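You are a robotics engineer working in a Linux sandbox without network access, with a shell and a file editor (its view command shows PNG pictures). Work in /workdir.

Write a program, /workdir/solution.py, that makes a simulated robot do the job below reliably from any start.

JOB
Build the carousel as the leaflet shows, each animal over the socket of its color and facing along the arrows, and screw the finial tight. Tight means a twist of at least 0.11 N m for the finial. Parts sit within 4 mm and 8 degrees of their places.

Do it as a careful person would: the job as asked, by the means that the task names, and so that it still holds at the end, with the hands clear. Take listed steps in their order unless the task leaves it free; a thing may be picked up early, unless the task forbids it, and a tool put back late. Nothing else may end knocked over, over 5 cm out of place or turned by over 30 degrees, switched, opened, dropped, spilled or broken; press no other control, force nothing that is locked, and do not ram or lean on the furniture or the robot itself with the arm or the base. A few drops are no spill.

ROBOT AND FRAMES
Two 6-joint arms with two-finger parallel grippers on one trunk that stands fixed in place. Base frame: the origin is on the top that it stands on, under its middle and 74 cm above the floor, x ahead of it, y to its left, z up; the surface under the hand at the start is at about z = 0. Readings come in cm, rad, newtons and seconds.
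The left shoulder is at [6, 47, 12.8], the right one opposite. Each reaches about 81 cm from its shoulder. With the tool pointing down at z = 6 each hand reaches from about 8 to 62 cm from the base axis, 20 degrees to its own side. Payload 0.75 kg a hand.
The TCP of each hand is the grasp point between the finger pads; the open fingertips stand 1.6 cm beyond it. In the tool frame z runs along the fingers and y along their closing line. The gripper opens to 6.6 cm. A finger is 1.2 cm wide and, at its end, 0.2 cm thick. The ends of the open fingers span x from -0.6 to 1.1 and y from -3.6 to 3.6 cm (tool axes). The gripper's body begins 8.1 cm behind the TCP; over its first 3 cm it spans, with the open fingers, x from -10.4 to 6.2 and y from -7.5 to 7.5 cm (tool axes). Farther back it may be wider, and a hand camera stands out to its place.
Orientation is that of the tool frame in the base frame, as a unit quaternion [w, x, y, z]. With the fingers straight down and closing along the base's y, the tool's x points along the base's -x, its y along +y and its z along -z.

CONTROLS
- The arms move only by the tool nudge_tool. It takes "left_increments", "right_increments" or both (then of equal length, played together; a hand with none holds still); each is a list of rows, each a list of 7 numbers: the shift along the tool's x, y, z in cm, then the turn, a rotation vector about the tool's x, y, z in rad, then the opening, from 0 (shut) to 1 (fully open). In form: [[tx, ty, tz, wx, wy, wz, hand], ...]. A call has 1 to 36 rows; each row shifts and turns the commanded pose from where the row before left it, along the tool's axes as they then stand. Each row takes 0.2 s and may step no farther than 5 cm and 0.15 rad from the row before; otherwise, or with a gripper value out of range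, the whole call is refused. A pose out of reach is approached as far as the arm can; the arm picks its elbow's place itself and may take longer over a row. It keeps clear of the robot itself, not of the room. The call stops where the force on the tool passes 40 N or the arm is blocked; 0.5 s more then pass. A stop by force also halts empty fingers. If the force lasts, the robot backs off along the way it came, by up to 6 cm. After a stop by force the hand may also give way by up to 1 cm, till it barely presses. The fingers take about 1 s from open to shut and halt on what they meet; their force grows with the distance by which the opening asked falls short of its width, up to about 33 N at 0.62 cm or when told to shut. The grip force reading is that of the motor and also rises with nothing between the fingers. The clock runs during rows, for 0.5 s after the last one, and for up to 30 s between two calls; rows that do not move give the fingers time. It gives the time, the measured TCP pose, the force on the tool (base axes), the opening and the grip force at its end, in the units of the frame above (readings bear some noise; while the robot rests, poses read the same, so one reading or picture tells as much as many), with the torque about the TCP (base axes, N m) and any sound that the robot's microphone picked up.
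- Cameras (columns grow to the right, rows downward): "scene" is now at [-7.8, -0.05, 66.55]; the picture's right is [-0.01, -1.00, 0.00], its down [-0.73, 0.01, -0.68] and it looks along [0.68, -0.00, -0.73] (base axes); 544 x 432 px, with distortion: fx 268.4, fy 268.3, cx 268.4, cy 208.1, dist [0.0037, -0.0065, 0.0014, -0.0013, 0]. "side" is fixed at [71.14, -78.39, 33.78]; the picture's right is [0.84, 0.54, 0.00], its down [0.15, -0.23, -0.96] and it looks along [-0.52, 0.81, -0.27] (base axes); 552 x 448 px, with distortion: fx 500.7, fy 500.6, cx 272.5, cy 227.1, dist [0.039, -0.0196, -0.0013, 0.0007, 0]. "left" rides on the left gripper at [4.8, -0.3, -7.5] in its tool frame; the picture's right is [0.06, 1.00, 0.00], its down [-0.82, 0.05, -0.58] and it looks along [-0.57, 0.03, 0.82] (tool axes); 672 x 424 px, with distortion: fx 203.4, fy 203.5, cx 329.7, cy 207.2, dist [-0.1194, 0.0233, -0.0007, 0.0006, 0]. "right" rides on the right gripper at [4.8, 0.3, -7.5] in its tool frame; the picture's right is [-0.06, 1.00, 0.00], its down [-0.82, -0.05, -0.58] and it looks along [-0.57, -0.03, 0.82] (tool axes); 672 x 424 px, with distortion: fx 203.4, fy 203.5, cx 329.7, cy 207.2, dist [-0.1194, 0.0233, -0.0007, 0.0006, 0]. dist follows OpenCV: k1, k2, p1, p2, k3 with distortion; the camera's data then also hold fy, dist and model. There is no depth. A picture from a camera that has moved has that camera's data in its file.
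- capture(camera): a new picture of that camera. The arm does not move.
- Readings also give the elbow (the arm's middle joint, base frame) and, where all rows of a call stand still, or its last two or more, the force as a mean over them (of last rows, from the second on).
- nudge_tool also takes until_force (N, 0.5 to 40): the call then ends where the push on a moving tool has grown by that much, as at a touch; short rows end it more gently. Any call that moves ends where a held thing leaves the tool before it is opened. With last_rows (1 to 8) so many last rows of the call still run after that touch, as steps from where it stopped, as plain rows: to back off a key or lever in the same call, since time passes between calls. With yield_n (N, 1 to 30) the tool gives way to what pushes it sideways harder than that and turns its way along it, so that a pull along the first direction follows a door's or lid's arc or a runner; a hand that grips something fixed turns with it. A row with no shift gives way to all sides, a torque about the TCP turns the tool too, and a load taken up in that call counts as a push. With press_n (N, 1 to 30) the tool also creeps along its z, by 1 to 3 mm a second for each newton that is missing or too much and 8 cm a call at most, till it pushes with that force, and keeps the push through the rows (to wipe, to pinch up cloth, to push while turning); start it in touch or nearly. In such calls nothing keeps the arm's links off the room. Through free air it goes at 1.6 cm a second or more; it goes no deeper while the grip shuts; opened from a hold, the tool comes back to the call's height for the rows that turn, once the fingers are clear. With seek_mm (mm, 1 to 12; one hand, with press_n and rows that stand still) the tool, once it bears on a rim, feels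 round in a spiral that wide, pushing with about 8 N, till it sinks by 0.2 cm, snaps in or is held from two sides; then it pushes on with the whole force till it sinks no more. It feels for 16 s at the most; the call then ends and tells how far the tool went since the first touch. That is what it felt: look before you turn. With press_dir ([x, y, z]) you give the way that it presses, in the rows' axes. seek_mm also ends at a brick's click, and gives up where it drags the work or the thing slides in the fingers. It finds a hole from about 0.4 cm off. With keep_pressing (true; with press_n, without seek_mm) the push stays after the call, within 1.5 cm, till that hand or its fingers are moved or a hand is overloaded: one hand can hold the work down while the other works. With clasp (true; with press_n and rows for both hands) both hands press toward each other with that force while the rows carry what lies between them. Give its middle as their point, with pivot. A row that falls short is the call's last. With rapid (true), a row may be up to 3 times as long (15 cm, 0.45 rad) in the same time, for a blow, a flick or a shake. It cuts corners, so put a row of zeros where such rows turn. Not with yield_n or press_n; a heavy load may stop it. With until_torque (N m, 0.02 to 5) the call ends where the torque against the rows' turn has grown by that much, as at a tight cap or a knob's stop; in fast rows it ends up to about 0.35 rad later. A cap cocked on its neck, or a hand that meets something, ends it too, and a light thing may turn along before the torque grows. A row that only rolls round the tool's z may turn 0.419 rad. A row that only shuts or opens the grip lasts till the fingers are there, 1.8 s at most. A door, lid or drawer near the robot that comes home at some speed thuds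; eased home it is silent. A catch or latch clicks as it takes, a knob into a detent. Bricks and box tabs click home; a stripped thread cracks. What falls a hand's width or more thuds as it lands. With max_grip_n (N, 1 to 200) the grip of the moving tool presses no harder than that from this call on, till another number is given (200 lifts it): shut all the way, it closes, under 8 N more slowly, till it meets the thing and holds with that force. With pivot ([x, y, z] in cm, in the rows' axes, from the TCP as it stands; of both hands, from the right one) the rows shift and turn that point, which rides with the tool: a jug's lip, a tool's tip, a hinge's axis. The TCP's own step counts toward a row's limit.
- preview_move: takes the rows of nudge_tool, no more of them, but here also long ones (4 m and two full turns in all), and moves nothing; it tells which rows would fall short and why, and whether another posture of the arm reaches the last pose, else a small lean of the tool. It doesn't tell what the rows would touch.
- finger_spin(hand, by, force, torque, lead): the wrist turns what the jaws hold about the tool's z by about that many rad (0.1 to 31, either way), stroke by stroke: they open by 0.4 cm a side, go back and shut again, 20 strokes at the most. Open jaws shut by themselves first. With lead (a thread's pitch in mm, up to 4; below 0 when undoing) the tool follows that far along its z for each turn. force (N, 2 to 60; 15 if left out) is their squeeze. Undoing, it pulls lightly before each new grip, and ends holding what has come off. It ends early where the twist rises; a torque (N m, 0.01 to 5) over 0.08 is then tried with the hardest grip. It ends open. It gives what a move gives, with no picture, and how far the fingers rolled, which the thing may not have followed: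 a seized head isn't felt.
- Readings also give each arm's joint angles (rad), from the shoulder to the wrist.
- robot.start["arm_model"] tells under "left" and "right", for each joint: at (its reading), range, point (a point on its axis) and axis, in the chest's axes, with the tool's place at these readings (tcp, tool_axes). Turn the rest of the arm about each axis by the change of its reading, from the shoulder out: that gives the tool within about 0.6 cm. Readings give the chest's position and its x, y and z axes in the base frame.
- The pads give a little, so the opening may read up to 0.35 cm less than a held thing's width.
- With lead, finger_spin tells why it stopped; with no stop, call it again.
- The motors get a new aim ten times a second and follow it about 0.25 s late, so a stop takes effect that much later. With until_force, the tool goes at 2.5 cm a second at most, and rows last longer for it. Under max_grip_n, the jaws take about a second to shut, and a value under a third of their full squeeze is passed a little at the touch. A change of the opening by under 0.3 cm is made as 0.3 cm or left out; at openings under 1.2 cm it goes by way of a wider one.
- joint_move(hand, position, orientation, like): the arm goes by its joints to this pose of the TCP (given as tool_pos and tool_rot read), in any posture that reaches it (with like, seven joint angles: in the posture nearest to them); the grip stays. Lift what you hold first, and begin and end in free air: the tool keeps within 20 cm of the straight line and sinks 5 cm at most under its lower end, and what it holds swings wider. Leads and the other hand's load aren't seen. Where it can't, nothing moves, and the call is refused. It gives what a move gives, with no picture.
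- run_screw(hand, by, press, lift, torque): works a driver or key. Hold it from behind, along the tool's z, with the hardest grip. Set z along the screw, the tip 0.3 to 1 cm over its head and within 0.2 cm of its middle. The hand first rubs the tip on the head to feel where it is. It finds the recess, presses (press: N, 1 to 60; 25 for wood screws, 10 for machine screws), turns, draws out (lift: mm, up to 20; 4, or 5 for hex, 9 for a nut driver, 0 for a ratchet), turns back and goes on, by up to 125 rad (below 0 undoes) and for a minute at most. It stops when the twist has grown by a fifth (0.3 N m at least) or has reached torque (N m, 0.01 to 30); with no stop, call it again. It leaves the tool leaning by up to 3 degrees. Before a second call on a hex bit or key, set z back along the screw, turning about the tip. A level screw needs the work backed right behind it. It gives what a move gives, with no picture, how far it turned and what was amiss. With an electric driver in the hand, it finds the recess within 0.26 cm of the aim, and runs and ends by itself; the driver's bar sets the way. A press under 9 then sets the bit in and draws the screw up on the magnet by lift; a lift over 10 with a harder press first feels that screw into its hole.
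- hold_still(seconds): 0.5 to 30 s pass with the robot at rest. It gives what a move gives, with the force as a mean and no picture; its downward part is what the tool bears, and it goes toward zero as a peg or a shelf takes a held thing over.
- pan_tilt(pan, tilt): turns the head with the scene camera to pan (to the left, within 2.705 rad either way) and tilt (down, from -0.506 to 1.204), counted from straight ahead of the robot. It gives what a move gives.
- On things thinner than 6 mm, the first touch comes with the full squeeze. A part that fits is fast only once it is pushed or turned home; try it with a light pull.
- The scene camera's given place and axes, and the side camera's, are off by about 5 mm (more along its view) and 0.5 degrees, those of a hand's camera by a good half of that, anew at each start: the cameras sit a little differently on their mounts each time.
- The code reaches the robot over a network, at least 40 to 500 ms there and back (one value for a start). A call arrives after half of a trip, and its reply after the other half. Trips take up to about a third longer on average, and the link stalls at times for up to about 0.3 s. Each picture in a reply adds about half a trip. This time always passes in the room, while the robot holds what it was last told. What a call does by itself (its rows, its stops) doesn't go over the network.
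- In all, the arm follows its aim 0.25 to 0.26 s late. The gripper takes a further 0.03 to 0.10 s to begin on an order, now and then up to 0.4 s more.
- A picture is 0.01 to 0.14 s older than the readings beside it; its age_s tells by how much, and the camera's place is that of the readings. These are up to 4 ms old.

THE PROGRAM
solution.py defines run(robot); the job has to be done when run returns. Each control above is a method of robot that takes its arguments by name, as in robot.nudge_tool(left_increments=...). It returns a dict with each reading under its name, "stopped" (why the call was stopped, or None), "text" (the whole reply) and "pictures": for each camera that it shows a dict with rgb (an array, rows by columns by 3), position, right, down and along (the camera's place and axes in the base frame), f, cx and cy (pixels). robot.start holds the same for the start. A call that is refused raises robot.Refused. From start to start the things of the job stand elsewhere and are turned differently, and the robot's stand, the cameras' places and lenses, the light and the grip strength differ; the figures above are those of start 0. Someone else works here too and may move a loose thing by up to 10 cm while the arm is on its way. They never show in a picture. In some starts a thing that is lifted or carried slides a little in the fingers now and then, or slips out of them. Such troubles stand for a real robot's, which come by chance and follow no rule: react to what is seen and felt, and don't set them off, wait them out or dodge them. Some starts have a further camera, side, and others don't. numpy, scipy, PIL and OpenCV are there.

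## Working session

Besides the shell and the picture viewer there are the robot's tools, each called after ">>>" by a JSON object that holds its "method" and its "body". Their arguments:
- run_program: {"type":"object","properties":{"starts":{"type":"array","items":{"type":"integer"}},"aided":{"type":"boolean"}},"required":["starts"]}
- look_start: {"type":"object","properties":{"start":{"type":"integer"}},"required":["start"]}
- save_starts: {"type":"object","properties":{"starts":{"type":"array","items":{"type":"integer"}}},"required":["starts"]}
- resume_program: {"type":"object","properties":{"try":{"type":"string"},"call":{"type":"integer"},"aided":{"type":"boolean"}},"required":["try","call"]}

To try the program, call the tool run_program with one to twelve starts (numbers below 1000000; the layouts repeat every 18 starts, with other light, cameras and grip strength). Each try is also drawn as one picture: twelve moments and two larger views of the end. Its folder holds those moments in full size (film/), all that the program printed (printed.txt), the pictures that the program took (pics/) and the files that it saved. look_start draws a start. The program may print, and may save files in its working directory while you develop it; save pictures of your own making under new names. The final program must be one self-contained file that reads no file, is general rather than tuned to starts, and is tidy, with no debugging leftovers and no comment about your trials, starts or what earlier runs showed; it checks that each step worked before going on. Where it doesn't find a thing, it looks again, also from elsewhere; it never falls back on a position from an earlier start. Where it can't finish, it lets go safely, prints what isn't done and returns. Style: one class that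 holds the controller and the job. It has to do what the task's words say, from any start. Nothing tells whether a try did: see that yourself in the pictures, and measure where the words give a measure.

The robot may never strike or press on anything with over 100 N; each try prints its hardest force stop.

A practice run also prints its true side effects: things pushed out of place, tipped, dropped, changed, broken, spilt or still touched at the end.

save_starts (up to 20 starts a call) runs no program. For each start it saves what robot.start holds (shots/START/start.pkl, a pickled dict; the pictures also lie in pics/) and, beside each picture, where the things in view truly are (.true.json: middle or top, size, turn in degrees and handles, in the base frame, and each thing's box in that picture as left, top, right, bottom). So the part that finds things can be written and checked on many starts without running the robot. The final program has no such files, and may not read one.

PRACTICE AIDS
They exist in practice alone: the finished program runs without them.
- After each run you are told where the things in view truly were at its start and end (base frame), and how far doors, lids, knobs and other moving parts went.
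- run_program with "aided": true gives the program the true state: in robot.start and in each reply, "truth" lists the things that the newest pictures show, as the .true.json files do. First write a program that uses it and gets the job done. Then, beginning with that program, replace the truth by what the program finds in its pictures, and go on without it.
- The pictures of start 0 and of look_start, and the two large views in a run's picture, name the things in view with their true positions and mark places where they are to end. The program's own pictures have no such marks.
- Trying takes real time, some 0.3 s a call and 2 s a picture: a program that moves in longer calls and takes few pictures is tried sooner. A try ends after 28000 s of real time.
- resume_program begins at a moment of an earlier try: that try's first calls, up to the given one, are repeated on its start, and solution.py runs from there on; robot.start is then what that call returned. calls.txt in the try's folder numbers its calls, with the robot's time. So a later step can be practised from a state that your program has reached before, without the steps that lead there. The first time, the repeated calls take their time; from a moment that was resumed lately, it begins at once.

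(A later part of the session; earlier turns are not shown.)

```bash
cd /workdir && cat src/d_motion.py
```

```text
# ---------------------------------------------------------------- the builder

PLAY = np.array([0.0035, 0.013, 0.008, 0.006, 0.006, 0.006])
PARKED = np.array([0.0, -0.75, 2.15, 0.0, 1.3, 0.0])
REGRASP = 5.0  # what it costs to set a part down on the way
# target on the board (y toward the arm's side), azimuth from the arm's own (toward its side), tilt, roll
CALIBRATION_VIEWS = (((4, 33), 0, 5, 0), ((4, 28), 0, 25, 80), ((0, 0), 0, 15, 0), ((0, 0), 0, 35, 90),
                     ((0, 0), 25, 40, 180), ((0, 0), -25, 40, 180), ((0, 0), 0, 30, -90), ((-6, 14), 0, 0, -40))
STEPS = ((WASHER, None), (PLATFORM, None), (TEAL_DRUM, None), (YELLOW_DRUM, None),
         *((POLE, socket) for socket in SOCKET_PAINTS),
         (SHORT_BEAD, "yellow"), (SHORT_BEAD, "pink"), (LONG_BEAD, "green"), (LONG_BEAD, "blue"),
         (RABBIT, "pink"), (DUCK, "yellow"), (SNAIL, "green"), (WHALE, "blue"), (CANOPY, None), (RING, None), (FINIAL, None))
# how a part may have slid between the pads: along the tool's x and z, and about its y
SLIPS = ((0, 0, 0), (0, 0, 0.15), (0, 0, -0.15), (0.35, 0.35, 0), (-0.35, 0.35, 0), (0, 0, 0.35), (0, 0, -0.35))
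PROBES = np.r_[np.zeros((1, 3)), lathe([(0.11, 0)], sides=6)[[0, 3, 1, 4, 2, 5]], lathe([(0.22, 0)], sides=11)]


class Setback(Exception):
    """A step went wrong in a way that a fresh look and another try may mend."""


class CarouselBuilder:
    """Holds the arms' controller, what is known of the scene, and the job."""

    def __init__(self, robot):
        self.robot = robot
        self.arms = [SimpleNamespace(name=name, side=side, shoulder=shift([6, 47 * side, 12.8]), base=None,
                                     offsets=np.zeros(6), mount=CAMERA_MOUNT[name], gain=np.ones(3), opening=WIDEST,
                                     sag=np.array([0, 0, 0.01, 0, 0, 0]), load=None, parked=False)
                     for name, side in (("left", 1), ("right", -1))]
        self.read(robot.start)
        for arm in self.arms:
            arm.base, arm.command = arm.shoulder, arm.reading
        self.fixtures, self.things = [], []
        self.head_gain, self.to_world = np.ones(3), np.eye(4)

    # ---- moving the arms

    def read(self, reply):
        for arm in self.arms:
            w, x, y, z = reply[arm.name + "_tool_rot"]
            pose = shift(reply[arm.name + "_tool_pos"])
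            pose[:3, :3] = Rotation.from_quat([x, y, z, w]).as_matrix()
            arm.reading = backward(inverse(arm.shoulder) @ pose)
            arm.joints = arm.reading + arm.offsets
            arm.width = reply[arm.name + "_width"]
        return reply

    @staticmethod
    def tool(arm, joints=None):
        return arm.base @ forward(arm.joints if joints is None else joints)

    @staticmethod
    def solve(arm, poses):
        """Joint angles for tool poses, and how far each stays within the arm's limits (below 0: outside)."""
        local = inverse(arm.base) @ poses
        joints = backward(local)
        joints[..., 5] = wrap(joints[..., 5] - arm.offsets[5]) + arm.offsets[5]
        read = joints - arm.offsets
        room = np.minimum(read - LOWEST, HIGHEST - read).min(-1)
        room = np.minimum(room, (read[..., 2] - UPPER_BEND - 0.2) / 2)
        return joints, np.minimum(room, (WRIST_REACH - length(spot_of(local, -HAND * UP))) / 10)

    def drive(self, arm, commands, speed, rests=0, **options):
        """Sends joint commands as rows of tool steps, at most `speed` cm each."""
        corners = np.vstack([arm.command, commands])
        marks = np.linspace(0, len(corners) - 1, 40 * len(corners))
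        dense = np.stack([np.interp(marks, np.arange(len(corners)), column) for column in corners.T], 1)
        poses = forward(dense)
        turns = np.arccos(np.clip((np.einsum("nij,nij->n", poses[1:, :3, :3], poses[:-1, :3, :3]) - 1) / 2, -1, 1))
        effort = np.max([length(np.diff(poses[:, :3, 3], axis=0)) / speed, turns / min(0.14, 0.07 * speed),
                         np.abs(np.diff(dense, axis=0)).max(1) / 0.16], 0)
        effort = np.r_[0, np.cumsum(effort + 1e-9)]
        marks = np.linspace(0, effort[-1], int(effort[-1]) + 2)
        waypoints = np.stack([np.interp(marks, effort, column) for column in dense.T], 1)
        self.play(arm, np.vstack([waypoints[1:], np.tile(corners[-1], (rests, 1))]), **options)

    def play(self, arm, commands, **options):
        """Sends joint commands, one a row."""
        arm.parked = False
        for first in range(0, len(commands), 36):
            poses = forward(np.vstack([arm.command, commands[first:first + 36]]))
            rows = [[*map(float, untwist(step)), float(arm.opening / WIDEST)] for step in inverse(poses[:-1]) @ poses[1:]]
            reply = self.read(self.robot.nudge_tool(**{arm.name + "_increments": rows}, **options))
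            arm.command = commands[first + len(rows) - 1]
            if reply["stopped"] or "out of reach" in reply["text"] or np.abs(wrap(arm.reading - arm.command)).max() > 0.2:
                arm.command = arm.reading
                raise Setback(f"the {arm.name} arm stopped: {reply['stopped'] or 'short of its goal'}")

    def glide(self, arm, path, speed=1.0, rests=0, free=True):
        """Follows joint angles, leading each joint by its play; in free air, also learns how the joints sag."""
        reached, command, ways, commands = arm.joints, arm.command, np.zeros(6), []
        for goal in np.atleast_2d(path):
            moving = np.abs(goal - reached) > 0.0012
            ways = np.where(moving, np.sign(goal - reached), ways)
            command = np.where(moving, goal - arm.offsets - arm.sag + ways * PLAY, command)
            reached = np.where(moving, goal, reached)
            commands.append(np.clip(command, LOWEST, HIGHEST))
        self.drive(arm, commands, speed, rests)
        if free:
            sag = np.clip(arm.reading - arm.command + ways * PLAY, -0.04, 0.04)
            arm.sag = np.where(ways != 0, sag, arm.sag)

    def line(self, arm, goal, start=None, joints=None):
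        """Joint angles along the tool's straight way to a pose."""
        start = self.tool(arm) if start is None else start
        step = untwist(inverse(start) @ goal)
        count = int(length(step[:3]) / 1.5 + length(step[3:]) / 0.1) + 1
        path = self.solve(arm, np.array([start @ twist(step * k / count) for k in range(1, count + 1)]))[0]
        path[:, 5] = np.unwrap(np.r_[(arm.joints if joints is None else joints)[5], path[:, 5]])[1:]
        return path

    def slide(self, arm, goal, speed=1.0, tolerance=None):
        """Moves straight to a pose; with a tolerance, corrects until the tool is read there."""
        self.glide(arm, self.line(arm, goal), speed)
        for _ in range(4 if tolerance else 0):
            if length(self.tool(arm)[:3, 3] - goal[:3, 3]) < tolerance:
                break
            self.glide(arm, self.line(arm, goal)[-1])

    def grip(self, arm, opening, **options):
        arm.opening = float(np.clip(opening, 0, WIDEST))
        self.play(arm, np.tile(arm.command, (2, 1)), **options)

    # ---- keeping clear

    def solids(self, without=None, floors=True):
        result = self.fixtures + FLOORS * floors
        for thing in self.things:
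            if thing is without:
                continue
            if thing.sure or thing.shape.rounded:
                result += [solid(piece, thing.shape.rounded, thing.pose) for piece in thing.shape.pieces]
            else:
                result.append(solid(lathe([(3, 0), (3, 4)]), True, thing.pose))
        return result

    def clearance(self, arm, joints, balls, solids):
        return self.gaps(arm, joints, balls, solids).min(-1)

    def gaps(self, arm, joints, balls, solids, horizon=9.0):
        """How far the forearm, and balls that ride with the tool, stay from the solids."""
        poses = self.tool(arm, joints)
        elbow = spot_of(arm.base @ turn(Z, joints[..., 0]) @ turn(Y, joints[..., 1]), UPPER_ARM)
        wrist = spot_of(poses, -HAND * UP)
        forearm = wrist[..., None, :] + np.linspace(0.1, 0.7, 6)[:, None] * (elbow - wrist)[..., None, :]
        points = np.concatenate([carry(poses, balls[:, :3]), forearm], -2)
        return distance(solids, points, horizon) - np.r_[balls[:, 3], np.full(6, 4.0)]

    def bulk(self, arm):
        """Balls that cover the gripper and what it holds."""
        if arm.load is None:
            return hand_balls(max(arm.opening, arm.width))
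        shape = arm.load.shape
        points = np.concatenate([shape.middle + (shape.corners[::2] - shape.middle) * scale for scale in (1, 0.66, 0.33)])
        return np.vstack([hand_balls(arm.width), np.c_[carry(arm.hold, points), np.full(len(points), 0.1)]])

    def raised(self, arm, joints, rise, radius):
        """Joint angles that lift the tool and draw the wrist in, turning the tool as little as can be."""
        now, height = unbend(joints)
        height = min(height + rise, 50)
        inward = now - min(now, radius, np.sqrt((WRIST_REACH - 1) ** 2 - height ** 2))
        step = spot_of(turn(Z, joints[0]), (-inward, 0, height - unbend(joints)[1]))
        result = joints + wrap(backward(shift(step) @ forward(joints)) - joints)
        return np.clip(result, LOWEST + arm.offsets + 0.03, HIGHEST + arm.offsets - 0.03)

    def travel(self, arm, goal, margin=2.0, tolerance=None):
        """Goes to joint angles by the lowest way that keeps a margin from everything."""
        for other in self.arms:
            if other is not arm and not other.parked:
                self.park(other)
        self.cross(arm, goal, margin)
        if tolerance and length(self.tool(arm)[:3, 3] - self.tool(arm, goal)[:3, 3]) > tolerance:
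            self.slide(arm, self.tool(arm, goal), tolerance=tolerance)

    def cross(self, arm, goal, margin):
        balls, solids, ends = self.bulk(arm), self.solids(arm.load), (arm.joints, goal)
        gaps = self.clearance(arm, np.array(ends), balls, solids)
        tips = self.tool(arm, np.array(ends))[:, :3, 3]
        best = (-np.inf, None)
        for level, radius in ((0, 60), (10, 60), (16, 60), (24, 60), (29, 60), (24, 36), (34, 40), (40, 26)):
            way = [[self.raised(arm, end, max(0, level - tip[2]) * share, 60 + (radius - 60) * (share > 1 - 1e-6))
                    for share in (0.25, 0.5, 0.75, 1)] for end, tip in zip(ends, tips)]
            corners = [ends[0], *way[0], *way[1][::-1], goal] if level else ends
            path = np.concatenate([np.linspace(a, b, int(np.abs(b - a) @ [40, 40, 35, 12, 14, 8]) + 2)[1:]
                                   for a, b in zip(corners, corners[1:])])
            away = length(self.tool(arm, path)[:, None, :3, 3] - tips)
            needed = np.minimum(margin, (gaps - 0.25 + 0.12 * away).min(1))
            spare = (self.clearance(arm, path, balls, solids) - needed).min()
            best = max(best, (spare, path), key=lambda option: option[0])
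            if spare >= 0:
                break
        self.glide(arm, best[1], speed=3.0 if arm.load else 4.0)

    def park(self, arm):
        self.cross(arm, PARKED, 3.0)
        arm.parked = True

    # ---- calibration

    def look(self, arm):
        picture = self.robot.capture(camera=arm.name)["pictures"][arm.name]
        reading = backward(inverse(arm.shoulder) @ picture_pose(picture) @ inverse(CAMERA_MOUNT[arm.name]))
        arm.view = self.hand_view(arm, picture, reading, arm.width)
        return arm.view

    def hand_view(self, arm, picture, reading, width):
        tool = self.tool(arm, reading + arm.offsets)
        view = make_view(picture, tool @ arm.mount, arm.gain)
        view.tool, view.reading = tool, reading
        fingers, dark = silhouette(view, finger_pieces(width), tool), (view.hsv[..., 2] < 0.3) & (view.hsv[..., 1] < 0.5)
        view.free = ~widen(~widen(~fingers, 3) | widen(fingers, 6) & dark, 2)
        return view

    def viewpoint(self, arm, target, attitude, span, angle=14 * DEG):
        """Tool poses that show a target just beyond the fingertips, `span` from the camera."""
        ahead = arm.mount[:3, 3] + span * np.array([-np.sin(angle), 0, np.cos(angle)])
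        return shift(target) @ attitude @ shift(-ahead)

    def bearing(self, arm, spot):
        return heading(np.asarray(spot)[..., :2] - arm.base[:2, 3])

    def find_board(self):
        """Finds the work board with the head camera and makes it the world's frame."""
        for pan, tilt in ((0, 1.0), (0, 0.8), (0.4, 0.9), (-0.4, 0.9)):
            self.robot.pan_tilt(pan=pan, tilt=tilt)
            picture = self.robot.capture(camera="scene")["pictures"]["scene"]
            view = make_view(picture, picture_pose(picture), np.ones(3))
            for blob in find_blobs(view, "purple", 600)[:3]:
                guess = shift(np.r_[ground(view, [centroid(blob)], 2.2)[0, :2], 0])
                self.head_gain = self.balance([view], guess)
                view = make_view(picture, view.pose, self.head_gain)
                step, share = align([(view, BOARD), (view, BASE)],
                                    lambda x: [inverse(view.pose @ twist(x[3:])) @ guess @ twist([*x[:2], 0, 0, 0, x[2]])] * 2,
                                    [3, 3, 0.2] + [0.4] * 3 + [0.006] * 3, (16, 10, 6, 4, 3, 2))
                if share > 0.5:
                    return guess @ twist([*step[:2], 0, 0, 0, step[2]])
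        raise Setback("the work board is not in view")

    @staticmethod
    def balance(views, board):
        """Color gains that give the board its own color."""
        samples = np.concatenate([view.picture["rgb"][silhouette(view, BOARD.pieces, board) & view.free][::7] for view in views])
        samples = samples[(np.ptp(samples, axis=1) < 0.4 * samples.max(1)) & (samples.max(1) < 185)]
        return BOARD_COLOR * 255 / np.median(samples, 0)

    def calibrate(self, arm):
        """Finds the joints' offsets and the camera's true mount from pictures of the board."""
        views = []
        for (x, y), azimuth, tilt, roll in CALIBRATION_VIEWS:
            target = (x, y * arm.side, 2.6)
            attitude = aim(self.bearing(arm, target) + azimuth * DEG * arm.side, (tilt + np.arange(0, 25, 4)) * DEG, roll * DEG)
            joints, room = self.solve(arm, self.viewpoint(arm, target, attitude, np.array(36 if y == 0 else 28)))
            usable = (room > 0.05) & (self.clearance(arm, joints, self.bulk(arm), self.solids()) > 4)
            if usable.any():
                self.travel(arm, joints[usable.argmax()], margin=5)
                views.append(self.look(arm))
        arm.gain = self.balance(views, np.eye(4))
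        views = [self.hand_view(arm, view.picture, view.reading, arm.width) for view in views]
        readings, base = np.array([view.reading for view in views]), arm.base
        spread = np.r_[[0.04] * 6, 0.8, 0.8, 0.25, [0.002] * 3, [0.3] * 3, [0.006] * 3]

        def cameras(x):
            return base @ twist(x[6:12]) @ forward(readings + x[:6]) @ CAMERA_MOUNT[arm.name] @ twist(x[12:])

        values = np.zeros(len(spread))
        for _ in range(3):
            marks = {}
            for k, (view, camera) in enumerate(zip(views, cameras(values))):
                view.pose = camera
                expected, blobs = silhouette(view, BASE.pieces, np.eye(4)) & view.free, find_blobs(view, "purple", 2500)
                if blobs and 0.6 < blobs[0].sum() / max(1, expected.sum()) < 1.6:
                    marks[k] = project(view, [BASE.middle])[0] + centroid(blobs[0]) - centroid(expected)
            if len(marks) < 3:
                raise Setback(f"the {arm.name} camera does not show the base")
            values = least_squares(lambda x: np.r_[x / spread, np.concatenate(
                [pixels(views[k], spot_of(inverse(cameras(x)[k]), BASE.middle)) - mark for k, mark in marks.items()]) / 3],
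                values, loss="soft_l1").x
        values, share = align([(view, shape) for view in views for shape in (BOARD, BASE)],
                              lambda x: np.repeat(inverse(cameras(x)), 2, 0), spread, (14, 9, 6, 4, 3, 2, 2), values)
        if share < 0.45:
            raise Setback(f"the {arm.name} camera's pictures do not fit the board")
        arm.offsets, arm.base = values[:6], base @ twist(values[6:12])
        arm.mount, arm.joints = CAMERA_MOUNT[arm.name] @ twist(values[12:]), arm.reading + values[:6]
        return share

    def prepare(self):
        """Clears the view, finds the board and calibrates both arms."""
        for arm in self.arms:
            self.slide(arm, shift([-3, 0, 32 - self.tool(arm)[2, 3]]) @ self.tool(arm), speed=4)
            self.glide(arm, [np.r_[0, arm.joints[1:]], PARKED], speed=4)
            arm.parked = True
        self.to_world = to_world = inverse(self.find_board())
        self.fixtures = FIXTURES + [solid(lathe([(6, 0), (6, 3)]), True, to_world),
                                    solid(block((-8, -3, 0), (3, 3, 70)), False, to_world)]
        for arm in self.arms:
            arm.base = to_world @ arm.shoulder
            self.fixtures.append(solid(lathe([(12, -12.8), (12, -10.5)]), True, arm.base))
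            self.fixtures.append(solid(lathe([(9.5, -12.8), (9.5, 3)]), True, arm.base))
        for spot in RACK_SPOTS:
            self.note(POLE, shift(spot), True)
        self.note(WASHER, shift(WASHER_SPOT), True)
        for arm in self.arms:
            self.calibrate(arm)
```

```bash
cd /workdir && cat src/e_find.py src/f_plan.py
```

```text
    # ---- finding the parts

    def note(self, shape, pose, sure):
        thing = SimpleNamespace(shape=shape, pose=pose, sure=sure, seated=False, socket=None, area=0.0)
        self.things.append(thing)
        return thing

    def forget(self, thing):
        self.things = [other for other in self.things if other is not thing]

    def head_view(self):
        """A head picture, aligned with the board, with the arms and the leaflet masked."""
        picture = self.robot.capture(camera="scene")["pictures"]["scene"]
        view = make_view(picture, self.to_world @ picture_pose(picture), self.head_gain)
        hidden = np.uint8(silhouette(view, [LEAFLET], np.eye(4)))
        for arm in self.arms:
            balls, tool = self.bulk(arm), self.tool(arm)
            elbow = spot_of(arm.base @ turn(Z, arm.joints[0]) @ turn(Y, arm.joints[1]), UPPER_ARM)
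            links = np.r_[np.linspace(arm.base[:3, 3], elbow, 10), np.linspace(elbow, spot_of(tool, -HAND * UP), 10)]
            points = carry(inverse(view.pose), np.r_[carry(tool, balls[:, :3]), links])
            for point, radius in zip(points, np.r_[balls[:, 3], np.full(20, 4.0)] + 0.7):
                if point[2] > 10:
                    cv2.circle(hidden, np.int32(pixels(view, point)).tolist(), int(view.focal[0] * radius / point[2]), 1, -1)
        view.free = hidden == 0
        start = view.pose
        step, _ = align([(view, BOARD), (view, BASE)], lambda x: [inverse(start @ twist(x))] * 2,
                        [0.5] * 3 + [0.01] * 3, (8, 5, 3, 2))
        view.pose = start @ twist(step)
        return view

    def survey(self):
        """Forgets things that the head camera shows to be gone, and notes the patches that nothing explains."""
        view = self.head_view()
        for thing in self.things:
            if not thing.seated and thing.shape is not POLE:
                visible, painted = coverage(view, thing.shape, thing.pose)
                if visible > 0.6 and (not thing.sure or painted < 0.35):
                    self.forget(thing)
        view.free &= silhouette(view, [carry(self.to_world, block((3, -54, 0), (63, 54, 0)))], np.eye(4))
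        self.note_patches(view)
        if any(thing.seated and thing.shape is PLATFORM for thing in self.things):
            self.track_platform(view)

    def track_platform(self, view, span=0.25):
        """Measures how the platform has turned on the mast, and turns what rides on it along."""
        platform, free = self.seated(PLATFORM), view.free
        others = [carry(t.pose, piece) for t in self.things if t.sure and t.pose[2, 3] > platform.pose[2, 3] + 0.5
                  and (t.seated or t.shape.radius > 5) for piece in t.shape.pieces]
        view.free = free & ~widen(silhouette(view, others + MAST.pieces, np.eye(4)), 1)
        guesses = platform.pose @ turn(Z, np.array([0, -0.4, 0.4, -1, 1]) * span)
        found = [fit_pose([view], PLATFORM, pose, [0.2, 0.2, 0.1, 1e-4, 1e-4, 0.1], (6, 4, 3, 2))[0] for pose in guesses]
        votes = [sum(np.sum(silhouette(view, PLATFORM.coats[paint], pose) & view.free & (paint_map(view, paint) > 0.5))
                     for paint in SOCKET_PAINTS) * (1 + 0.05 * (k == 0)) for k, pose in enumerate(found)]
        view.free = free
        if max(votes) > 1.5 * (view.focal[0] / length(view.pose[:3, 3] - platform.pose[:3, 3])) ** 2:
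            turned = turn(Z, heading(found[np.argmax(votes)][:3, 0]) - heading(platform.pose[:3, 0]))
            for thing in self.things:
                if thing is platform or thing.seated and thing.socket:
                    thing.pose = turned @ thing.pose

    def note_patches(self, view):
        """Notes a guess for each colored patch that no known thing explains."""
        scale = view.focal[0] / view.pose[2, 3]
        for shapes in ([PLATFORM], [CANOPY], *([s for s in SMALL_PARTS if s.patch == paint] for paint in PAINTS)):
            shapes = [shape for shape in shapes if self.wanted(shape)]
            if not shapes:
                continue
            paint, large = shapes[0].patch, shapes[0].radius > 5
            known = silhouette(view, BASE.pieces * (paint == "purple") + [
                carry(thing.pose, piece) for thing in self.things for coat, pieces in thing.shape.coats.items()
                for piece in pieces if paint in (coat, thing.shape.patch) or thing.shape.radius > 5 and not thing.sure], np.eye(4))
            paint = "brass" if shapes[0] is WASHER else paint
            for blob in find_blobs(view, paint, (25 if large else 0.5) * scale ** 2, ~widen(known, int(0.7 * scale)), large * 1.5 * scale):
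                rim = ground(view, np.argwhere(blob)[:, ::-1], 2.0)
                area = blob.sum() * (length(rim.mean(0) - view.pose[:3, 3]) / view.focal[0]) ** 2
                narrow, wide = sorted(cv2.minAreaRect(np.float32(rim[:, :2]))[1])
                if narrow > 11 and wide < 26 if large else 1 < area < 45:
                    shape = min(shapes, key=lambda s: abs(np.log(area / s.area)))
                    spot = (rim.min(0) + rim.max(0)) / 2
                    self.note(shape, shift([*spot[:2], self.floor(spot)]), False).area = area

    def wanted(self, shape):
        """Whether a part of this shape is not yet accounted for."""
        return sum(thing.shape is shape and thing.sure for thing in self.things) < shape.count

    @staticmethod
    def floor(spot):
        return BOARD_TOP * bool(np.all(np.abs(spot[:2] - BOARD.middle[:2]) < np.ptp(BOARD.corners[:, :2], axis=0) / 2))

    def mask(self, view, thing):
        """Masks what stands in front of a thing, and other things of its color."""
        eye, spot = view.pose[:3, 3], spot_of(thing.pose, thing.shape.middle)
        pieces = BASE.pieces * (thing.shape.patch == "purple")
        for other in self.things:
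            if other is not thing and other.sure:
                pieces += [carry(other.pose, piece) for paint, coat in other.shape.coats.items() for piece in coat
                           if thing.shape.patch in (paint, other.shape.patch)
                           or length(spot_of(other.pose, piece.mean(0)) - eye) < length(spot - eye) - 1.5]
        view.free &= ~widen(silhouette(view, pieces, np.eye(4)), 4)
        return view

    def vantage(self, arm, thing, taken):
        """Joint angles for a clear, slanting look at a thing from a side not yet taken, and their cost."""
        spot, solids = spot_of(thing.pose, thing.shape.middle), self.solids(thing)
        azimuths, tilts, rolls, spans = np.array(list(product(range(-90, 91, 15), (0, 15, 30, 45), (0, 90, 180, -90), (0, 5)))).T
        poses = self.viewpoint(arm, spot, aim(self.bearing(arm, spot) + azimuths * DEG, tilts * DEG, rolls * DEG),
                               (14 + 1.2 * max(thing.shape.radius, thing.shape.height / 2) + spans)[:, None])
        joints, room = self.solve(arm, poses)
        ways = unit((poses @ arm.mount)[:, :3, 3] - spot)
        costs = np.abs(joints - arm.joints) @ [1, 1, 1, 0.3, 0.3, 0.25] + 3 * np.abs(np.arccos(ways[:, 2]) - 33 * DEG) + spans / 8
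        for way in taken:
            costs += 8 * np.maximum(0, 45 * DEG - np.arccos(np.clip(ways @ way, -1, 1)))
        costs[room < 0.05] = np.inf
        order = np.argsort(costs)[:min(120, np.isfinite(costs).sum())]
        if not len(order):
            return np.inf, None, None
        lines = spot + ways[order, None] * np.arange(2.0, 14)[:, None]
        costs = costs[order] + 2.5 * np.maximum(0, 1.2 - distance(solids, lines).min(1))
        costs[self.clearance(arm, joints[order], self.bulk(arm), self.solids()) < 1.8] = np.inf
        return costs.min(), joints[order[costs.argmin()]], ways[order[costs.argmin()]]

    def examine(self, thing):
        """Looks at a thing closely to tell what it is and how it lies; forgets it if it is not there."""
        spot = spot_of(thing.pose, thing.shape.middle)
        arm = min(self.arms, key=lambda a: length(spot[:2] - a.base[:2, 3]) + 6 * a.parked)
        shapes = [thing.shape]
        if not thing.sure and thing.shape.radius < 5:
            shapes += [s for s in SMALL_PARTS if s.patch == thing.shape.patch and s is not thing.shape and self.wanted(s)]
        views, taken, score = [], [], 0.0
        arm.opening = WIDEST
        for _ in range(4):
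            cost, joints, way = self.vantage(arm, thing, taken)
            if np.isinf(cost):
                break
            self.travel(arm, joints)
            views.append(self.mask(self.look(arm), thing))
            taken.append(way)
            if len(views) > 1:
                shape, (pose, score) = max(((s, locate(views, s, spot)) for s in shapes), key=lambda option: option[1][1])
                if score > 0.75 or pose is None and len(views) > 2:
                    break
        if score < 0.55:
            self.forget(thing)
            return False
        thing.shape, thing.pose, thing.sure = shape, settle(views, shape, pose), True
        return True

    # ---- planning a part's way to its place

    def station(self, shape, socket):
        """Where a part belongs: its seats with their costs, and the point at which it first meets its rod or socket."""
        below = [thing for thing in self.things if thing.seated and thing.socket == socket]
        if socket is None:
            seat, mouth = shift((BASE_TOP + sum(thing.shape.height for thing in below)) * UP), MAST_TOP * UP
        else:
            foot = self.seated(PLATFORM).pose @ turn(Z, SOCKET_PAINTS.index(socket) * np.pi / 2) @ shift([SOCKET_CIRCLE, 0, 0])
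            rise = SOCKET_FLOOR if shape is POLE else SOCKET_TOP + sum(t.shape.height for t in below if t.shape is not POLE)
            seat = foot @ shift(rise * UP) @ turn(Z, np.pi / 2)
            mouth = spot_of(foot, (SOCKET_TOP if shape is POLE else SOCKET_FLOOR + POLE.height) * UP)
        yaws = np.arange(24 if shape.rounded else 1) * 15 * DEG
        costs = 2 * np.sin(2 * yaws) ** 2 * (shape is PLATFORM)
        return SimpleNamespace(shape=shape, socket=socket, seats=seat @ turn(Z, yaws), costs=costs, mouth=mouth,
                               depth=mouth[2] - seat[2, 3])

    def seated(self, shape, socket=None):
        return next(thing for thing in self.things if thing.seated and thing.shape is shape and thing.socket == socket)

    def stretch(self, arm, tools, rise):
        """Joint angles for tool poses, and what it costs to work there and `rise` higher so near the arm's limits."""
        joints, room = self.solve(arm, tools)
        above, higher = self.solve(arm, shift(rise * UP) @ tools)
        room = np.minimum(room, higher)
        usable = (room > 0.03) & (np.abs(above - joints).max(-1) < 0.3 + 0.07 * rise)
        return joints, np.where(usable, 2 * np.exp(-np.maximum(room, 0) / 0.1), np.inf)

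    def crowding(self, arm, joints, widths, solids):
        """What it costs to have the hand at joint angles, opened round a width, so near the floor and the solids."""
        costs = np.zeros(len(joints))
        for width in np.unique(widths):
            balls = hand_balls(min(width + SLACK, WIDEST))
            needed = np.r_[0.1 + 0.04 * (1.6 - balls[:, 2]), np.ones(6)]
            for bodies, weight, scale in ((FLOORS, 1.0, 0.15), (solids, 3.0, 0.4)):
                chosen = np.flatnonzero((widths == width) & np.isfinite(costs))
                spare = (self.gaps(arm, joints[chosen], balls, bodies, 6.0) - needed).min(1)
                costs[chosen] += np.where(spare < 0, np.inf, weight * np.exp(-np.abs(spare) / scale))
        return costs

    def rest_costs(self, arm, shape, poses, solids, allowed=True):
        """The cost of each hold on a part at each resting pose, and the best twin of that pose."""
        holds, turned = holds_of(shape.name), poses[:, None] @ twins(shape)
        upward = np.einsum("ptj,hkj->pthk", turned[..., 2, :3], holds.poses[:, 1:3, :3])
        costs = np.full(upward.shape[:3], np.inf)
        chosen = np.nonzero((np.abs(upward[..., 0]) < 0.5) & (upward[..., 1] < -0.5) & allowed)
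        joints, strain = self.stretch(arm, turned[chosen[:2]] @ inverse(holds.poses)[chosen[2]], 5.0)
        usable = np.isfinite(strain)
        strain[usable] += self.crowding(arm, joints[usable], holds.widths[chosen[2]][usable], solids)
        costs[chosen] = strain + holds.costs[chosen[2]] + 4 * upward[chosen][:, 0] ** 2
        return costs.min(1), costs.argmin(1)

    def lowering_costs(self, arm, station, entries, widths, solids):
        """The cost of threading a part from tool poses at the mouth, and how deep the hand can follow it."""
        least, lowest = min(station.depth, 1.2 + (station.shape is not WASHER) * 0.6), station.depth
        costs = self.stretch(arm, shift(-least * UP) @ entries, least + 3.0)[1]
        best, depths = np.full(len(entries), np.inf), np.zeros(len(entries))
        previous = self.solve(arm, entries)[0]
        for depth in (-1.5, *np.linspace(least, lowest, int((lowest - least) / 1.6) + 1)):
            chosen = np.flatnonzero(np.isfinite(costs))
            joints, room = self.solve(arm, shift(-depth * UP) @ entries[chosen])
            near = self.crowding(arm, joints, widths[chosen], solids)
            near[(room < 0.03) | (np.abs(joints - previous[chosen]).max(1) > 0.6)] = np.inf
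            previous[chosen] = joints
            costs[chosen] += 0.25 * near
            total = costs[chosen] + near + (lowest - depth) * (0.25 if station.shape.rounded else 2.0)
            better = (total < best[chosen]) & (depth > 0)
            best[chosen[better]], depths[chosen[better]] = total[better], depth
        return best, depths

    def finish_costs(self, arm, station, solids):
        """The cost of each hold for putting a part in its place."""
        holds = holds_of(station.shape.name)
        chosen, costs = np.flatnonzero(np.isfinite(holds.threading)), np.full(len(holds.costs), np.inf)
        entries = shift(station.depth * UP) @ station.seats[:, None] @ inverse(holds.poses[chosen])
        lowering = self.lowering_costs(arm, station, entries.reshape(-1, 4, 4),
                                       np.tile(holds.widths[chosen], len(entries)), solids)[0]
        costs[chosen] = (lowering.reshape(len(entries), -1) + station.costs[:, None]).min(0) + holds.threading[chosen]
        return costs

    def rests(self, thing, solids):
        """Poses in which a part may be set down on the way, each with a cost."""
        shape, reach = thing.shape, max(thing.shape.radius, thing.shape.height / 2)
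        grid = np.array([(x, y, 0.0) for x in np.arange(-25, 14, 1.5) for y in np.arange(-38, 39, 1.5)])
        grid[:, 2] = [self.floor(spot) for spot in grid]
        edge = np.abs(np.max(np.abs(grid[:, :2] - BOARD.middle[:2]) - np.ptp(BOARD.corners[:, :2], axis=0) / 2, 1))
        room = np.minimum(distance(solids, grid + 0.8 * UP, 9.0 + reach), edge + 3.0) - reach
        grid, room = grid[(room > 2.5) & (edge > reach + 0.3)], room[(room > 2.5) & (edge > reach + 0.3)]
        if not len(grid):
            return np.zeros((0, 4, 4)), np.zeros(0)
        anchors = (thing.pose[:2, 3], (-18, 0), (-15, 10), (-15, -10), (0, 22), (0, -22), (8, 14), (8, -14))
        spots = grid[sorted({np.argmax(room - 0.35 * length(grid[:, :2] - anchor)) for anchor in anchors})]
        yaws = turn(Z, np.arange(12) * 30 * DEG)
        stands = [(np.eye(4), 0.0)] if len(twins(shape)) > 1 else [(yaw, 0.0) for yaw in yaws]
        if shape is FINIAL:
            stands += [(yaw @ turn(Y, lean * DEG), lean / 5) for yaw in yaws for lean in (10, 20)]
        if not shape.rounded:
            stands += [(yaw @ turn(X, lean * DEG), 0.0) for yaw in yaws for lean in (90, -90) if lean_of(thing.pose) > 0.5]
        if shape is POLE:
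            stands = [(yaw @ turn(Y, np.pi / 2), 3.0) for yaw in yaws[:6]]
        poses, costs = [], []
        for spot, (attitude, cost) in product(spots, stands):
            middle = spot_of(attitude, shape.middle)
            poses.append(shift(spot - [*middle[:2], carry(attitude, shape.corners)[:, 2].min()]) @ attitude)
            costs.append(cost)
        return np.array(poses), np.array(costs)

    def plan(self, thing, station):
        """The next move of a part: the arm, the hold, the part's pose as it is taken, and a rest (None: its place)."""
        shape, solids = thing.shape, self.solids(thing, floors=False)
        picks, turned = map(np.array, zip(*(self.rest_costs(arm, shape, thing.pose[None], solids) for arm in self.arms)))
        picks, finish = picks[:, 0], np.array([self.finish_costs(arm, station, solids) for arm in self.arms])
        onward, rests, table = np.full(picks.shape, np.inf), [], None
        if (picks + finish).min() > REGRASP:
            rests, extra = self.rests(thing, solids)
        if len(rests):
            allowed = (holds_of(shape.name).costs < 0.2) | np.isfinite(picks).any(0) | np.isfinite(finish).any(0)
            table = np.array([self.rest_costs(arm, shape, rests, solids, allowed)[0] for arm in self.arms])
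            value = REGRASP + extra + (table + finish[:, None]).min((0, 2))
            value = np.minimum(value, REGRASP + extra + (table + (table + value[:, None]).min(1, keepdims=True)).min((0, 2)))
            table = table + value[:, None]
            onward = table.min(1)
        totals = picks + np.minimum(finish, onward)
        side, hold = np.unravel_index(totals.argmin(), totals.shape)
        if np.isinf(totals[side, hold]):
            raise Setback(f"no way to take the {shape.name} to its place")
        return SimpleNamespace(arm=self.arms[side], hold=holds_of(shape.name).poses[hold], width=holds_of(shape.name).widths[hold],
                               pose=thing.pose @ twins(shape)[turned[side, 0, hold]], cost=totals[side, hold],
                               rest=None if finish[side, hold] <= onward[side, hold] else rests[table[side, :, hold].argmin()])
```

```bash
cd /workdir && cat src/g_work.py; cat dev/e5.py dev/harness.py dev/trace.py dev/guard.py build.py ed.py
```

```text
    # ---- handling the parts

    def find(self, shape):
        """A loose part of a shape, with its place and that of its neighbors known."""
        for _ in range(3):
            self.survey()
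            guesses = [t for t in self.things if not t.sure and t.shape.patch == shape.patch and (t.shape.radius > 5) == (shape.radius > 5)]
            for guess in [None, *sorted(guesses, key=lambda t: t.shape is not shape)]:
                if guess is not None:
                    self.examine(guess)
                for thing in self.things:
                    if thing.shape is shape and thing.sure and not thing.seated:
                        for other in self.things:
                            if not other.sure and length(other.pose[:2, 3] - thing.pose[:2, 3]) < 6 + other.shape.radius + shape.radius:
                                self.examine(other)
                        return thing
            for arm in self.arms:
                self.park(arm)
        raise Setback(f"the {shape.name} is not in view")

    def pick(self, thing, move):
        """Checks from just above that a part is still where it was, and takes it."""
        arm, shape = move.arm, thing.shape
        arm.opening = min(WIDEST, move.width + 2 * SLACK)
        self.travel(arm, self.solve(arm, shift(5 * UP) @ move.pose @ inverse(move.hold))[0])
        view = self.mask(self.look(arm), thing)
        pose, share = best_fit(view, shape, shift(2 * PROBES[:7]) @ move.pose, [0.3, 0.3, 0.05, 0.004, 0.004, 0.02], (8, 5, 3, 2, 2))
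        if share < 0.35:
            thing.sure = False
            raise Setback(f"the {shape.name} is no longer where it was")
        tool = pose @ inverse(move.hold)
        arm.opening = min(WIDEST, move.width + SLACK)
        self.slide(arm, shift(2 * UP) @ tool, speed=2, tolerance=0.2)
        self.slide(arm, tool, tolerance=0.13)
        self.grip(arm, 0)
        miss = untwist(inverse(self.tool(arm)) @ tool)
        arm.load, arm.hold, arm.held = thing, twist(miss * [1, 0, 1, 0, 1, 0]) @ move.hold, move.width
        self.slide(arm, shift(5 * UP) @ self.tool(arm), speed=1.5)
        self.feel(arm)

    def feel(self, arm):
        """Measures how the part sits in the hand; returns the view, with the part masked."""
        shape, view = arm.load.shape, self.look(arm)
        if abs(arm.width - arm.held) > 0.65 or arm.width < 0.25:
            raise Setback(f"the {shape.name} is not in the hand")
        pads, large = view.tool @ shift([0.35, 0, 1]), shape.radius > 5
        slips = [twist([x, 0, z, 0, angle, 0]) for x, z, angle in SLIPS]
        guesses = pads @ np.array(slips) @ inverse(pads) @ view.tool @ arm.hold
        if shape is PLATFORM:
            guesses = np.array([turn_to_sockets([view], pose) for pose in guesses])
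        pose, arm.share = best_fit(view, shape, guesses, [0.15, 0.05, 0.1, 0.01 + 0.01 * large, 0.04, 0.01 + 0.01 * large],
                                   (14, 8, 5, 3, 2, 2) if large else (8, 5, 3, 2, 2), pads)
        arm.hold = inverse(view.tool) @ pose
        view.free &= ~widen(silhouette(view, shape.pieces, pose), 3)
        return view

    def release(self, arm):
        """Lets go where the hand is, and rises."""
        thing, tool = arm.load, self.tool(arm)
        thing.pose = tool @ arm.hold
        self.grip(arm, arm.held + SLACK)
        arm.load = None
        self.slide(arm, shift(4 * UP) @ tool, speed=1.5)

    def put(self, arm, rests, extra=0.0):
        """Sets the held part down in the best of some resting poses."""
        thing, solids = arm.load, self.solids(arm.load, floors=False)
        poses = (rests[:, None] @ twins(thing.shape)).reshape(-1, 4, 4)
        tools = poses @ inverse(arm.hold)
        joints, costs = self.stretch(arm, tools, 5.0)
        costs += np.repeat(extra + np.zeros(len(rests)), len(poses) // len(rests)) + 4 * tools[:, 2, 1] ** 2
        usable = np.isfinite(costs) & (tools[:, 2, 2] < -0.3)
        costs[usable] += np.minimum(self.crowding(arm, joints[usable], np.full(usable.sum(), arm.held), solids), 50)
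        if not usable.any():
            raise Setback(f"no place to set the {thing.shape.name} down")
        rest = poses[np.where(usable, costs, np.inf).argmin()]
        self.travel(arm, self.solve(arm, shift(5 * UP) @ rest @ inverse(arm.hold))[0])
        self.feel(arm)
        tool = rest @ inverse(arm.hold)
        self.slide(arm, shift(UP) @ tool, tolerance=0.3)
        self.glide(arm, self.line(arm, shift(-0.15 * UP) @ tool), speed=0.5, free=False)
        self.release(arm)
        thing.pose = rest
        self.examine(thing)

    def lookout(self, arm, entry, mouth):
        """Joint angles near a tool pose from which the mouth shows past the held part and the fingers."""
        view, solids = arm.view, self.solids(arm.load)
        hand = view.pose @ inverse(arm.mount)
        free = ~widen(silhouette(view, finger_pieces(arm.width), hand) | silhouette(view, arm.load.shape.pieces, hand @ arm.hold), 6)
        spans, angles = np.array(list(product(np.arange(0, 16, 0.5), np.arange(-180, 180, 20) * DEG))).T
        steps = spot_of(turn(Z, heading(entry[:3, 0]) + angles), (1, 0, 0)) * spans[:, None]
        tools = shift(steps + 1.3 * UP) @ entry
        joints, room = self.solve(arm, tools)
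        shown = read_mask(free, pixels(view, carry(inverse(tools @ arm.mount), lathe([(0.9, 0)], mouth, 8)))).all(1)
        usable = shown & (room > 0.02) & (np.abs(joints - self.solve(arm, entry)[0]).max(1) < 0.7)
        for k in np.flatnonzero(usable):
            way = self.line(arm, shift(1.3 * UP) @ entry, tools[k], joints[k])
            ray = mouth + np.linspace(0.25, 0.9, 12)[:, None] * (spot_of(tools[k], arm.mount[:3, 3]) - mouth)
            if self.clearance(arm, np.vstack([joints[k], way]), self.bulk(arm), solids).min() > 0.5 and distance(solids, ray).min() > 0.5:
                return joints[k]
        return self.solve(arm, shift(1.3 * UP) @ entry)[0]

    def sight_mouth(self, view, station):
        """Where the top of the mast, of a pole or of a socket is, as seen in a view."""
        if station.socket is None:
            shape, pose = MAST, np.eye(4)
        elif station.shape is POLE:
            shape, pose = SOCKETS[station.socket], shift(station.mouth - SOCKET_TOP * UP)
        else:
            shape, pose = POLE, shift(station.mouth - POLE.height * UP)
        view.free &= silhouette(view, [lathe([(1.7, -0.6), (1.7, 0)], station.mouth)], np.eye(4))
        guesses = shift(1.5 * PROBES[[0, 7, 9, 11, 13, 15, 17]]) @ pose
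        found, share = best_fit(view, shape, guesses, [0.3, 0.3, 1e-3, 1e-4, 1e-4, 1e-4], (6, 4, 3, 2, 2), enough=0.85)
        return station.mouth + found[:3, 3] - pose[:3, 3], share

    def tip(self, arm, joints=None):
        """The lower end of the held part's bore."""
        return spot_of(self.tool(arm, joints), arm.hold[:3, 3])

    def slopes(self, arm):
        """How the held part's lower end moves with each joint."""
        return (self.tip(arm, arm.joints + 1e-4 * np.eye(6)) - self.tip(arm)).T / 1e-4

    def center(self, arm, mouth):
        """Uses the wrist, which moves finest, to bring the part where the shoulder alone will lower it onto the mouth."""
        for _ in range(4):
            slopes = self.slopes(arm)[:, [1, 3, 4]]
            change = np.linalg.lstsq(slopes, mouth - self.tip(arm), rcond=1e-3)[0][1:]
            if length(slopes[:2, 1:] @ change) < 0.05:
                break
            moving = np.r_[0, 0, 0, np.abs(slopes[:2, 1:] * change).max(0) > 0.025, 0]
            goal = arm.joints + moving * np.r_[0, 0, 0, change, 0]
            self.glide(arm, [goal + moving * np.r_[0, 0, 0, 0.012 * np.sign(slopes[2, 1:]), 0], goal], speed=0.3)

    def nod(self, arm, height, free):
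        """Brings the part's lower end to a height by the shoulder alone."""
        self.glide(arm, arm.joints + np.eye(6)[1] * (height - self.tip(arm)[2]) / self.slopes(arm)[2, 1], speed=0.3, free=free)

    def enter(self, arm, mouth, probes):
        """Dabs the part at the mouth and around it until it goes in."""
        for probe in probes:
            self.center(arm, mouth + probe)
            self.nod(arm, mouth[2] - 0.6, free=False)
            if self.tip(arm)[2] < mouth[2] - 0.3:
                self.nod(arm, mouth[2] - 1.0, free=False)
                if self.tip(arm)[2] < mouth[2] - 0.7:
                    return True
            self.nod(arm, mouth[2] + 0.6, free=True)
        return False

    def insert(self, arm, shape, socket):
        """Threads the held part, lowers it and lets go."""
        thing, station = arm.load, self.station(shape, socket)
        entries = shift(station.depth * UP) @ station.seats @ inverse(arm.hold)
        costs, depths = self.lowering_costs(arm, station, entries, np.full(len(entries), arm.held), self.solids(thing, floors=False))
        best = (costs + station.costs).argmin()
        if np.isinf(costs[best]):
            return self.put(arm, *self.rests(thing, self.solids(thing, floors=False)))
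        for probes in (PROBES[:1].repeat(2, 0), PROBES[:7], PROBES[7:]):
            self.travel(arm, self.lookout(arm, shift(station.depth * UP) @ station.seats[best] @ inverse(arm.hold), station.mouth), margin=1.5)
            view = self.feel(arm)
            if socket:
                self.track_platform(view, span=0.1)
                station = self.station(shape, socket)
            mouth, share = self.sight_mouth(view, station)
            entry = shift(mouth - station.seats[best, :3, 3]) @ station.seats[best]
            self.slide(arm, shift(1.3 * UP) @ entry @ inverse(arm.hold), tolerance=0.3)
            self.feel(arm)
            self.slide(arm, shift(0.6 * UP) @ entry @ inverse(arm.hold), tolerance=0.2)
            if self.enter(arm, mouth, probes):
                break
            self.slide(arm, shift(1.3 * UP) @ entry @ inverse(arm.hold))
        else:
            raise Setback(f"the {shape.name} does not go in")
        drift = (station.mouth - mouth) * (socket is not None and shape is not POLE) * depths[best] / (POLE.height - 1.4)
        self.glide(arm, self.line(arm, shift(drift - (depths[best] - 0.05) * UP) @ entry @ inverse(arm.hold)), speed=0.8, free=False)
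        self.release(arm)
        thing.pose, thing.seated, thing.socket = station.seats[best], True, socket
        self.verify(arm, thing)

    def verify(self, arm, thing):
        """Looks whether a part sits in its place."""
        view = self.look(arm)
        if thing.socket or thing.shape is PLATFORM:
            self.track_platform(view)
        self.mask(view, thing)
        pose, share = fit_pose([view], thing.shape, thing.pose, [0.2, 0.2, 0.3, 0.02, 0.02, 0.1])
        return pose, share, coverage(view, thing.shape, pose)
def job(r):
    if SAVED: b = restore(r, SAVED)
    else: b = CarouselBuilder(r); b.prepare(); b.park(b.arms[1])
    fails = 0
    for shape, socket in STEPS[sum(t.seated for t in b.things):LAST]:
        for i in range(6):
            if any(t.seated and t.shape is shape and t.socket == socket for t in b.things): break
            mark(b, shape.name + ' ' + str(socket))
            try:
                th = b.find(shape); m = b.plan(th, b.station(shape, socket)); b.pick(th, m)
                if m.rest is None: b.insert(m.arm, shape, socket)
                else: b.put(m.arm, m.rest[None])
            except Setback as e:
                print('SETBACK', e); fails += 1
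                if any(a.load for a in b.arms) or fails > 3: raise
        else: raise Setback('too many')
    mark(b, 'end')
    for a in b.arms: b.park(a)
LAST = 18
def run(robot): harness(robot, job, 3000)

# ---- dev harness
import pickle as _pk, traceback as _tb
np.set_printoptions(precision=2, suppress=True, linewidth=200)
class Tap:
    def __init__(s, r): s.r = r; s.log = []; s.start = r.start; s.Refused = r.Refused; s.last = r.start
    def __getattr__(s, a):
        def f(**k):
            try: x = getattr(s.r, a)(**k)
            except s.Refused as e:
                s.log.append((a, k, str(e))); print('REFUSED', a, e); raise
            y = dict(x); y['pictures'] = {n: {u: v for u, v in c.items() if u != 'rgb'} for n, c in x.get('pictures', {}).items()}
            s.log.append((a, k, y))
            if 'clock' in x and 'left_width' in x: s.last = x
            return x
        return f
def harness(robot, job, seconds):
    guard(seconds); t = Tap(robot)
    try: job(t)
    except BaseException: _tb.print_exc(file=__import__('sys').stdout)
    finally:
        if not hasattr(type(robot), 'offline'): _pk.dump((dict(robot.start, pictures={}), t.log), open('log.pkl', 'wb'))
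        print('calls', len(t.log), 'clock', t.last.get('clock'), 'cpu', round(_tm.process_time()))
def snapshot(b):
    """builder state as plain data"""
    idx = lambda t: next((i for i, u in enumerate(b.things) if u is t), None)
    arms = [{k: v for k, v in vars(a).items() if k not in ('view', 'load')} | {'load': idx(a.load)} for a in b.arms]
    things = [dict(vars(t), shape=t.shape.name) for t in b.things]
    rest = {k: v for k, v in vars(b).items() if k not in ('arms', 'things', 'robot') and not callable(v)}
    return _pk.dumps((arms, things, rest))
def restore(r, blob):
    arms, things, rest = _pk.loads(blob); b = CarouselBuilder.__new__(CarouselBuilder); b.robot = r; vars(b).update(rest)
    b.things = [SimpleNamespace(**dict(t, shape=next(s for s in PARTS if s.name == t['shape']))) for t in things]
    b.arms = [SimpleNamespace(**dict(a, load=None if a['load'] is None else b.things[a['load']])) for a in arms]
    return b
MARKS = {}
def mark(b, label):
    n = BASE_CALL + len(b.robot.log); MARKS[n] = snapshot(b); print('--', label, 'call', n, 't', b.robot.last.get('clock'), flush=True)
    if not hasattr(type(b.robot.r), 'offline'): _pk.dump(MARKS, open('marks.pkl', 'wb'))
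# ---- tracing
RAW = dict(vars(CarouselBuilder))
def _wrap(name, after, before=None):
    f = getattr(CarouselBuilder, name)
    def g(b, *a, **k):
        x = before(b, *a, **k) if before else None
        r = f(b, *a, **k); after(b, r, x, *a, **k); return r
    setattr(CarouselBuilder, name, g)
_f = lambda v, d=1: '[' + ' '.join('%.*f' % (d, x) for x in v) + ']'
_K = np.array([10, 10, 10, 57.3, 57.3, 57.3])
_c = lambda b: BASE_CALL + len(b.robot.log)
def _pads(h, h0): P = shift([0.35, 0, 1]); return _f(untwist(inverse(P) @ h @ inverse(h0) @ P) * _K)
_wrap('plan', lambda b, m, x, th, st: print(' plan', m.arm.name, 'cost %.1f w %.1f' % (m.cost, m.width), 'at', _f(th.pose[:3, 3]), 'lean %.0f' % (lean_of(th.pose) / DEG), '' if m.rest is None else 'rest ' + _f(m.rest[:3, 3])))
_wrap('feel', lambda b, v, h0, arm: print('  feel', _c(b), _pads(arm.hold, h0), 'sh %.2f w %.2f' % (arm.share, arm.width)), lambda b, arm: arm.hold)
_wrap('sight_mouth', lambda b, r, x, v, st: print('  mouth', _f((r[0] - st.mouth)[:2] * 10), 'sh %.2f' % r[1]))
_wrap('examine', lambda b, r, x, t: print(' examine', _c(b), x, '->', t.shape.name if r else None, _f(t.pose[:3, 3]), 'lean %.0f' % (lean_of(t.pose) / DEG)), lambda b, t: t.shape.name)
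_yaw = lambda b: heading(b.seated(PLATFORM).pose[:3, 0]) / DEG
_wrap('track_platform', lambda b, r, y0, v, **k: abs(_yaw(b) - y0) > 0.7 and print('  yaw %.1f -> %.1f' % (y0, _yaw(b)), 'head' * int(v.focal[0] > 240)), lambda b, v, **k: _yaw(b))
_M = {}
_wrap('enter', lambda b, r, x, arm, mouth, probes: print('  enter', r, ' '.join(_M['log'])), lambda b, arm, mouth, probes: _M.update(mouth=mouth, log=[]))
_wrap('nod', lambda b, r, x, arm, h, free: free or _M['log'].append(_f((b.tip(arm) - _M['mouth']) * 10) + '%.0fN' % b.robot.last[arm.name + '_force'][2]))
_wrap('release', lambda b, r, x, arm: None, lambda b, arm: print('  release', _c(b), _f(b.tip(arm), 2), 'F', _f(b.robot.last[arm.name + '_force'], 0)))
_wrap('verify', lambda b, r, x, arm, th: r is not None and print('  verify', _c(b), _f(untwist(inverse(th.pose) @ r[0]) * _K), 'sh %.2f' % r[1], 'cov', _f(r[2], 2)))
import threading as _th, time as _tm, ctypes as _ct, os as _os
def guard(seconds):
    main=_th.get_ident(); t0=_tm.time()
    def watch():
        e=_th.Event(); e.wait(seconds)
        print('WATCHDOG',_tm.time()-t0,flush=True)
        _ct.pythonapi.PyThreadState_SetAsyncExc(_ct.c_ulong(main),_ct.py_object(KeyboardInterrupt))
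        e.wait(60); _os._exit(1)
    _th.Thread(target=watch,daemon=True).start()
import sys,glob,pickle
core=''.join(open(f).read() for f in sorted(glob.glob('src/[a-y]_*.py')))
if len(sys.argv)>1:
    extra='BASE_CALL, SAVED = 0, None\n'
    if len(sys.argv)>2: extra='BASE_CALL, SAVED = %s, %r\n'%(sys.argv[3],pickle.load(open('runs/%s/marks.pkl'%sys.argv[2],'rb'))[int(sys.argv[3])])
    open('solution.py','w').write(core+'\n'+extra+open('dev/guard.py').read()+open('dev/harness.py').read()+open('dev/trace.py').read()+open(sys.argv[1]).read())
else:
    open('solution.py','w').write(core+open('src/z_run.py').read())
def edit(f,*pairs):
    s=open(f).read()
    for a,b in pairs:
        assert s.count(a)==1,(s.count(a),a)
        s=s.replace(a,b)
    open(f,'w').write(s)
def between(f,a,b,new):
    s=open(f).read(); i=s.index(a); j=s.index(b,i) if b else len(s)
    open(f,'w').write(s[:i]+new+s[j:])
```

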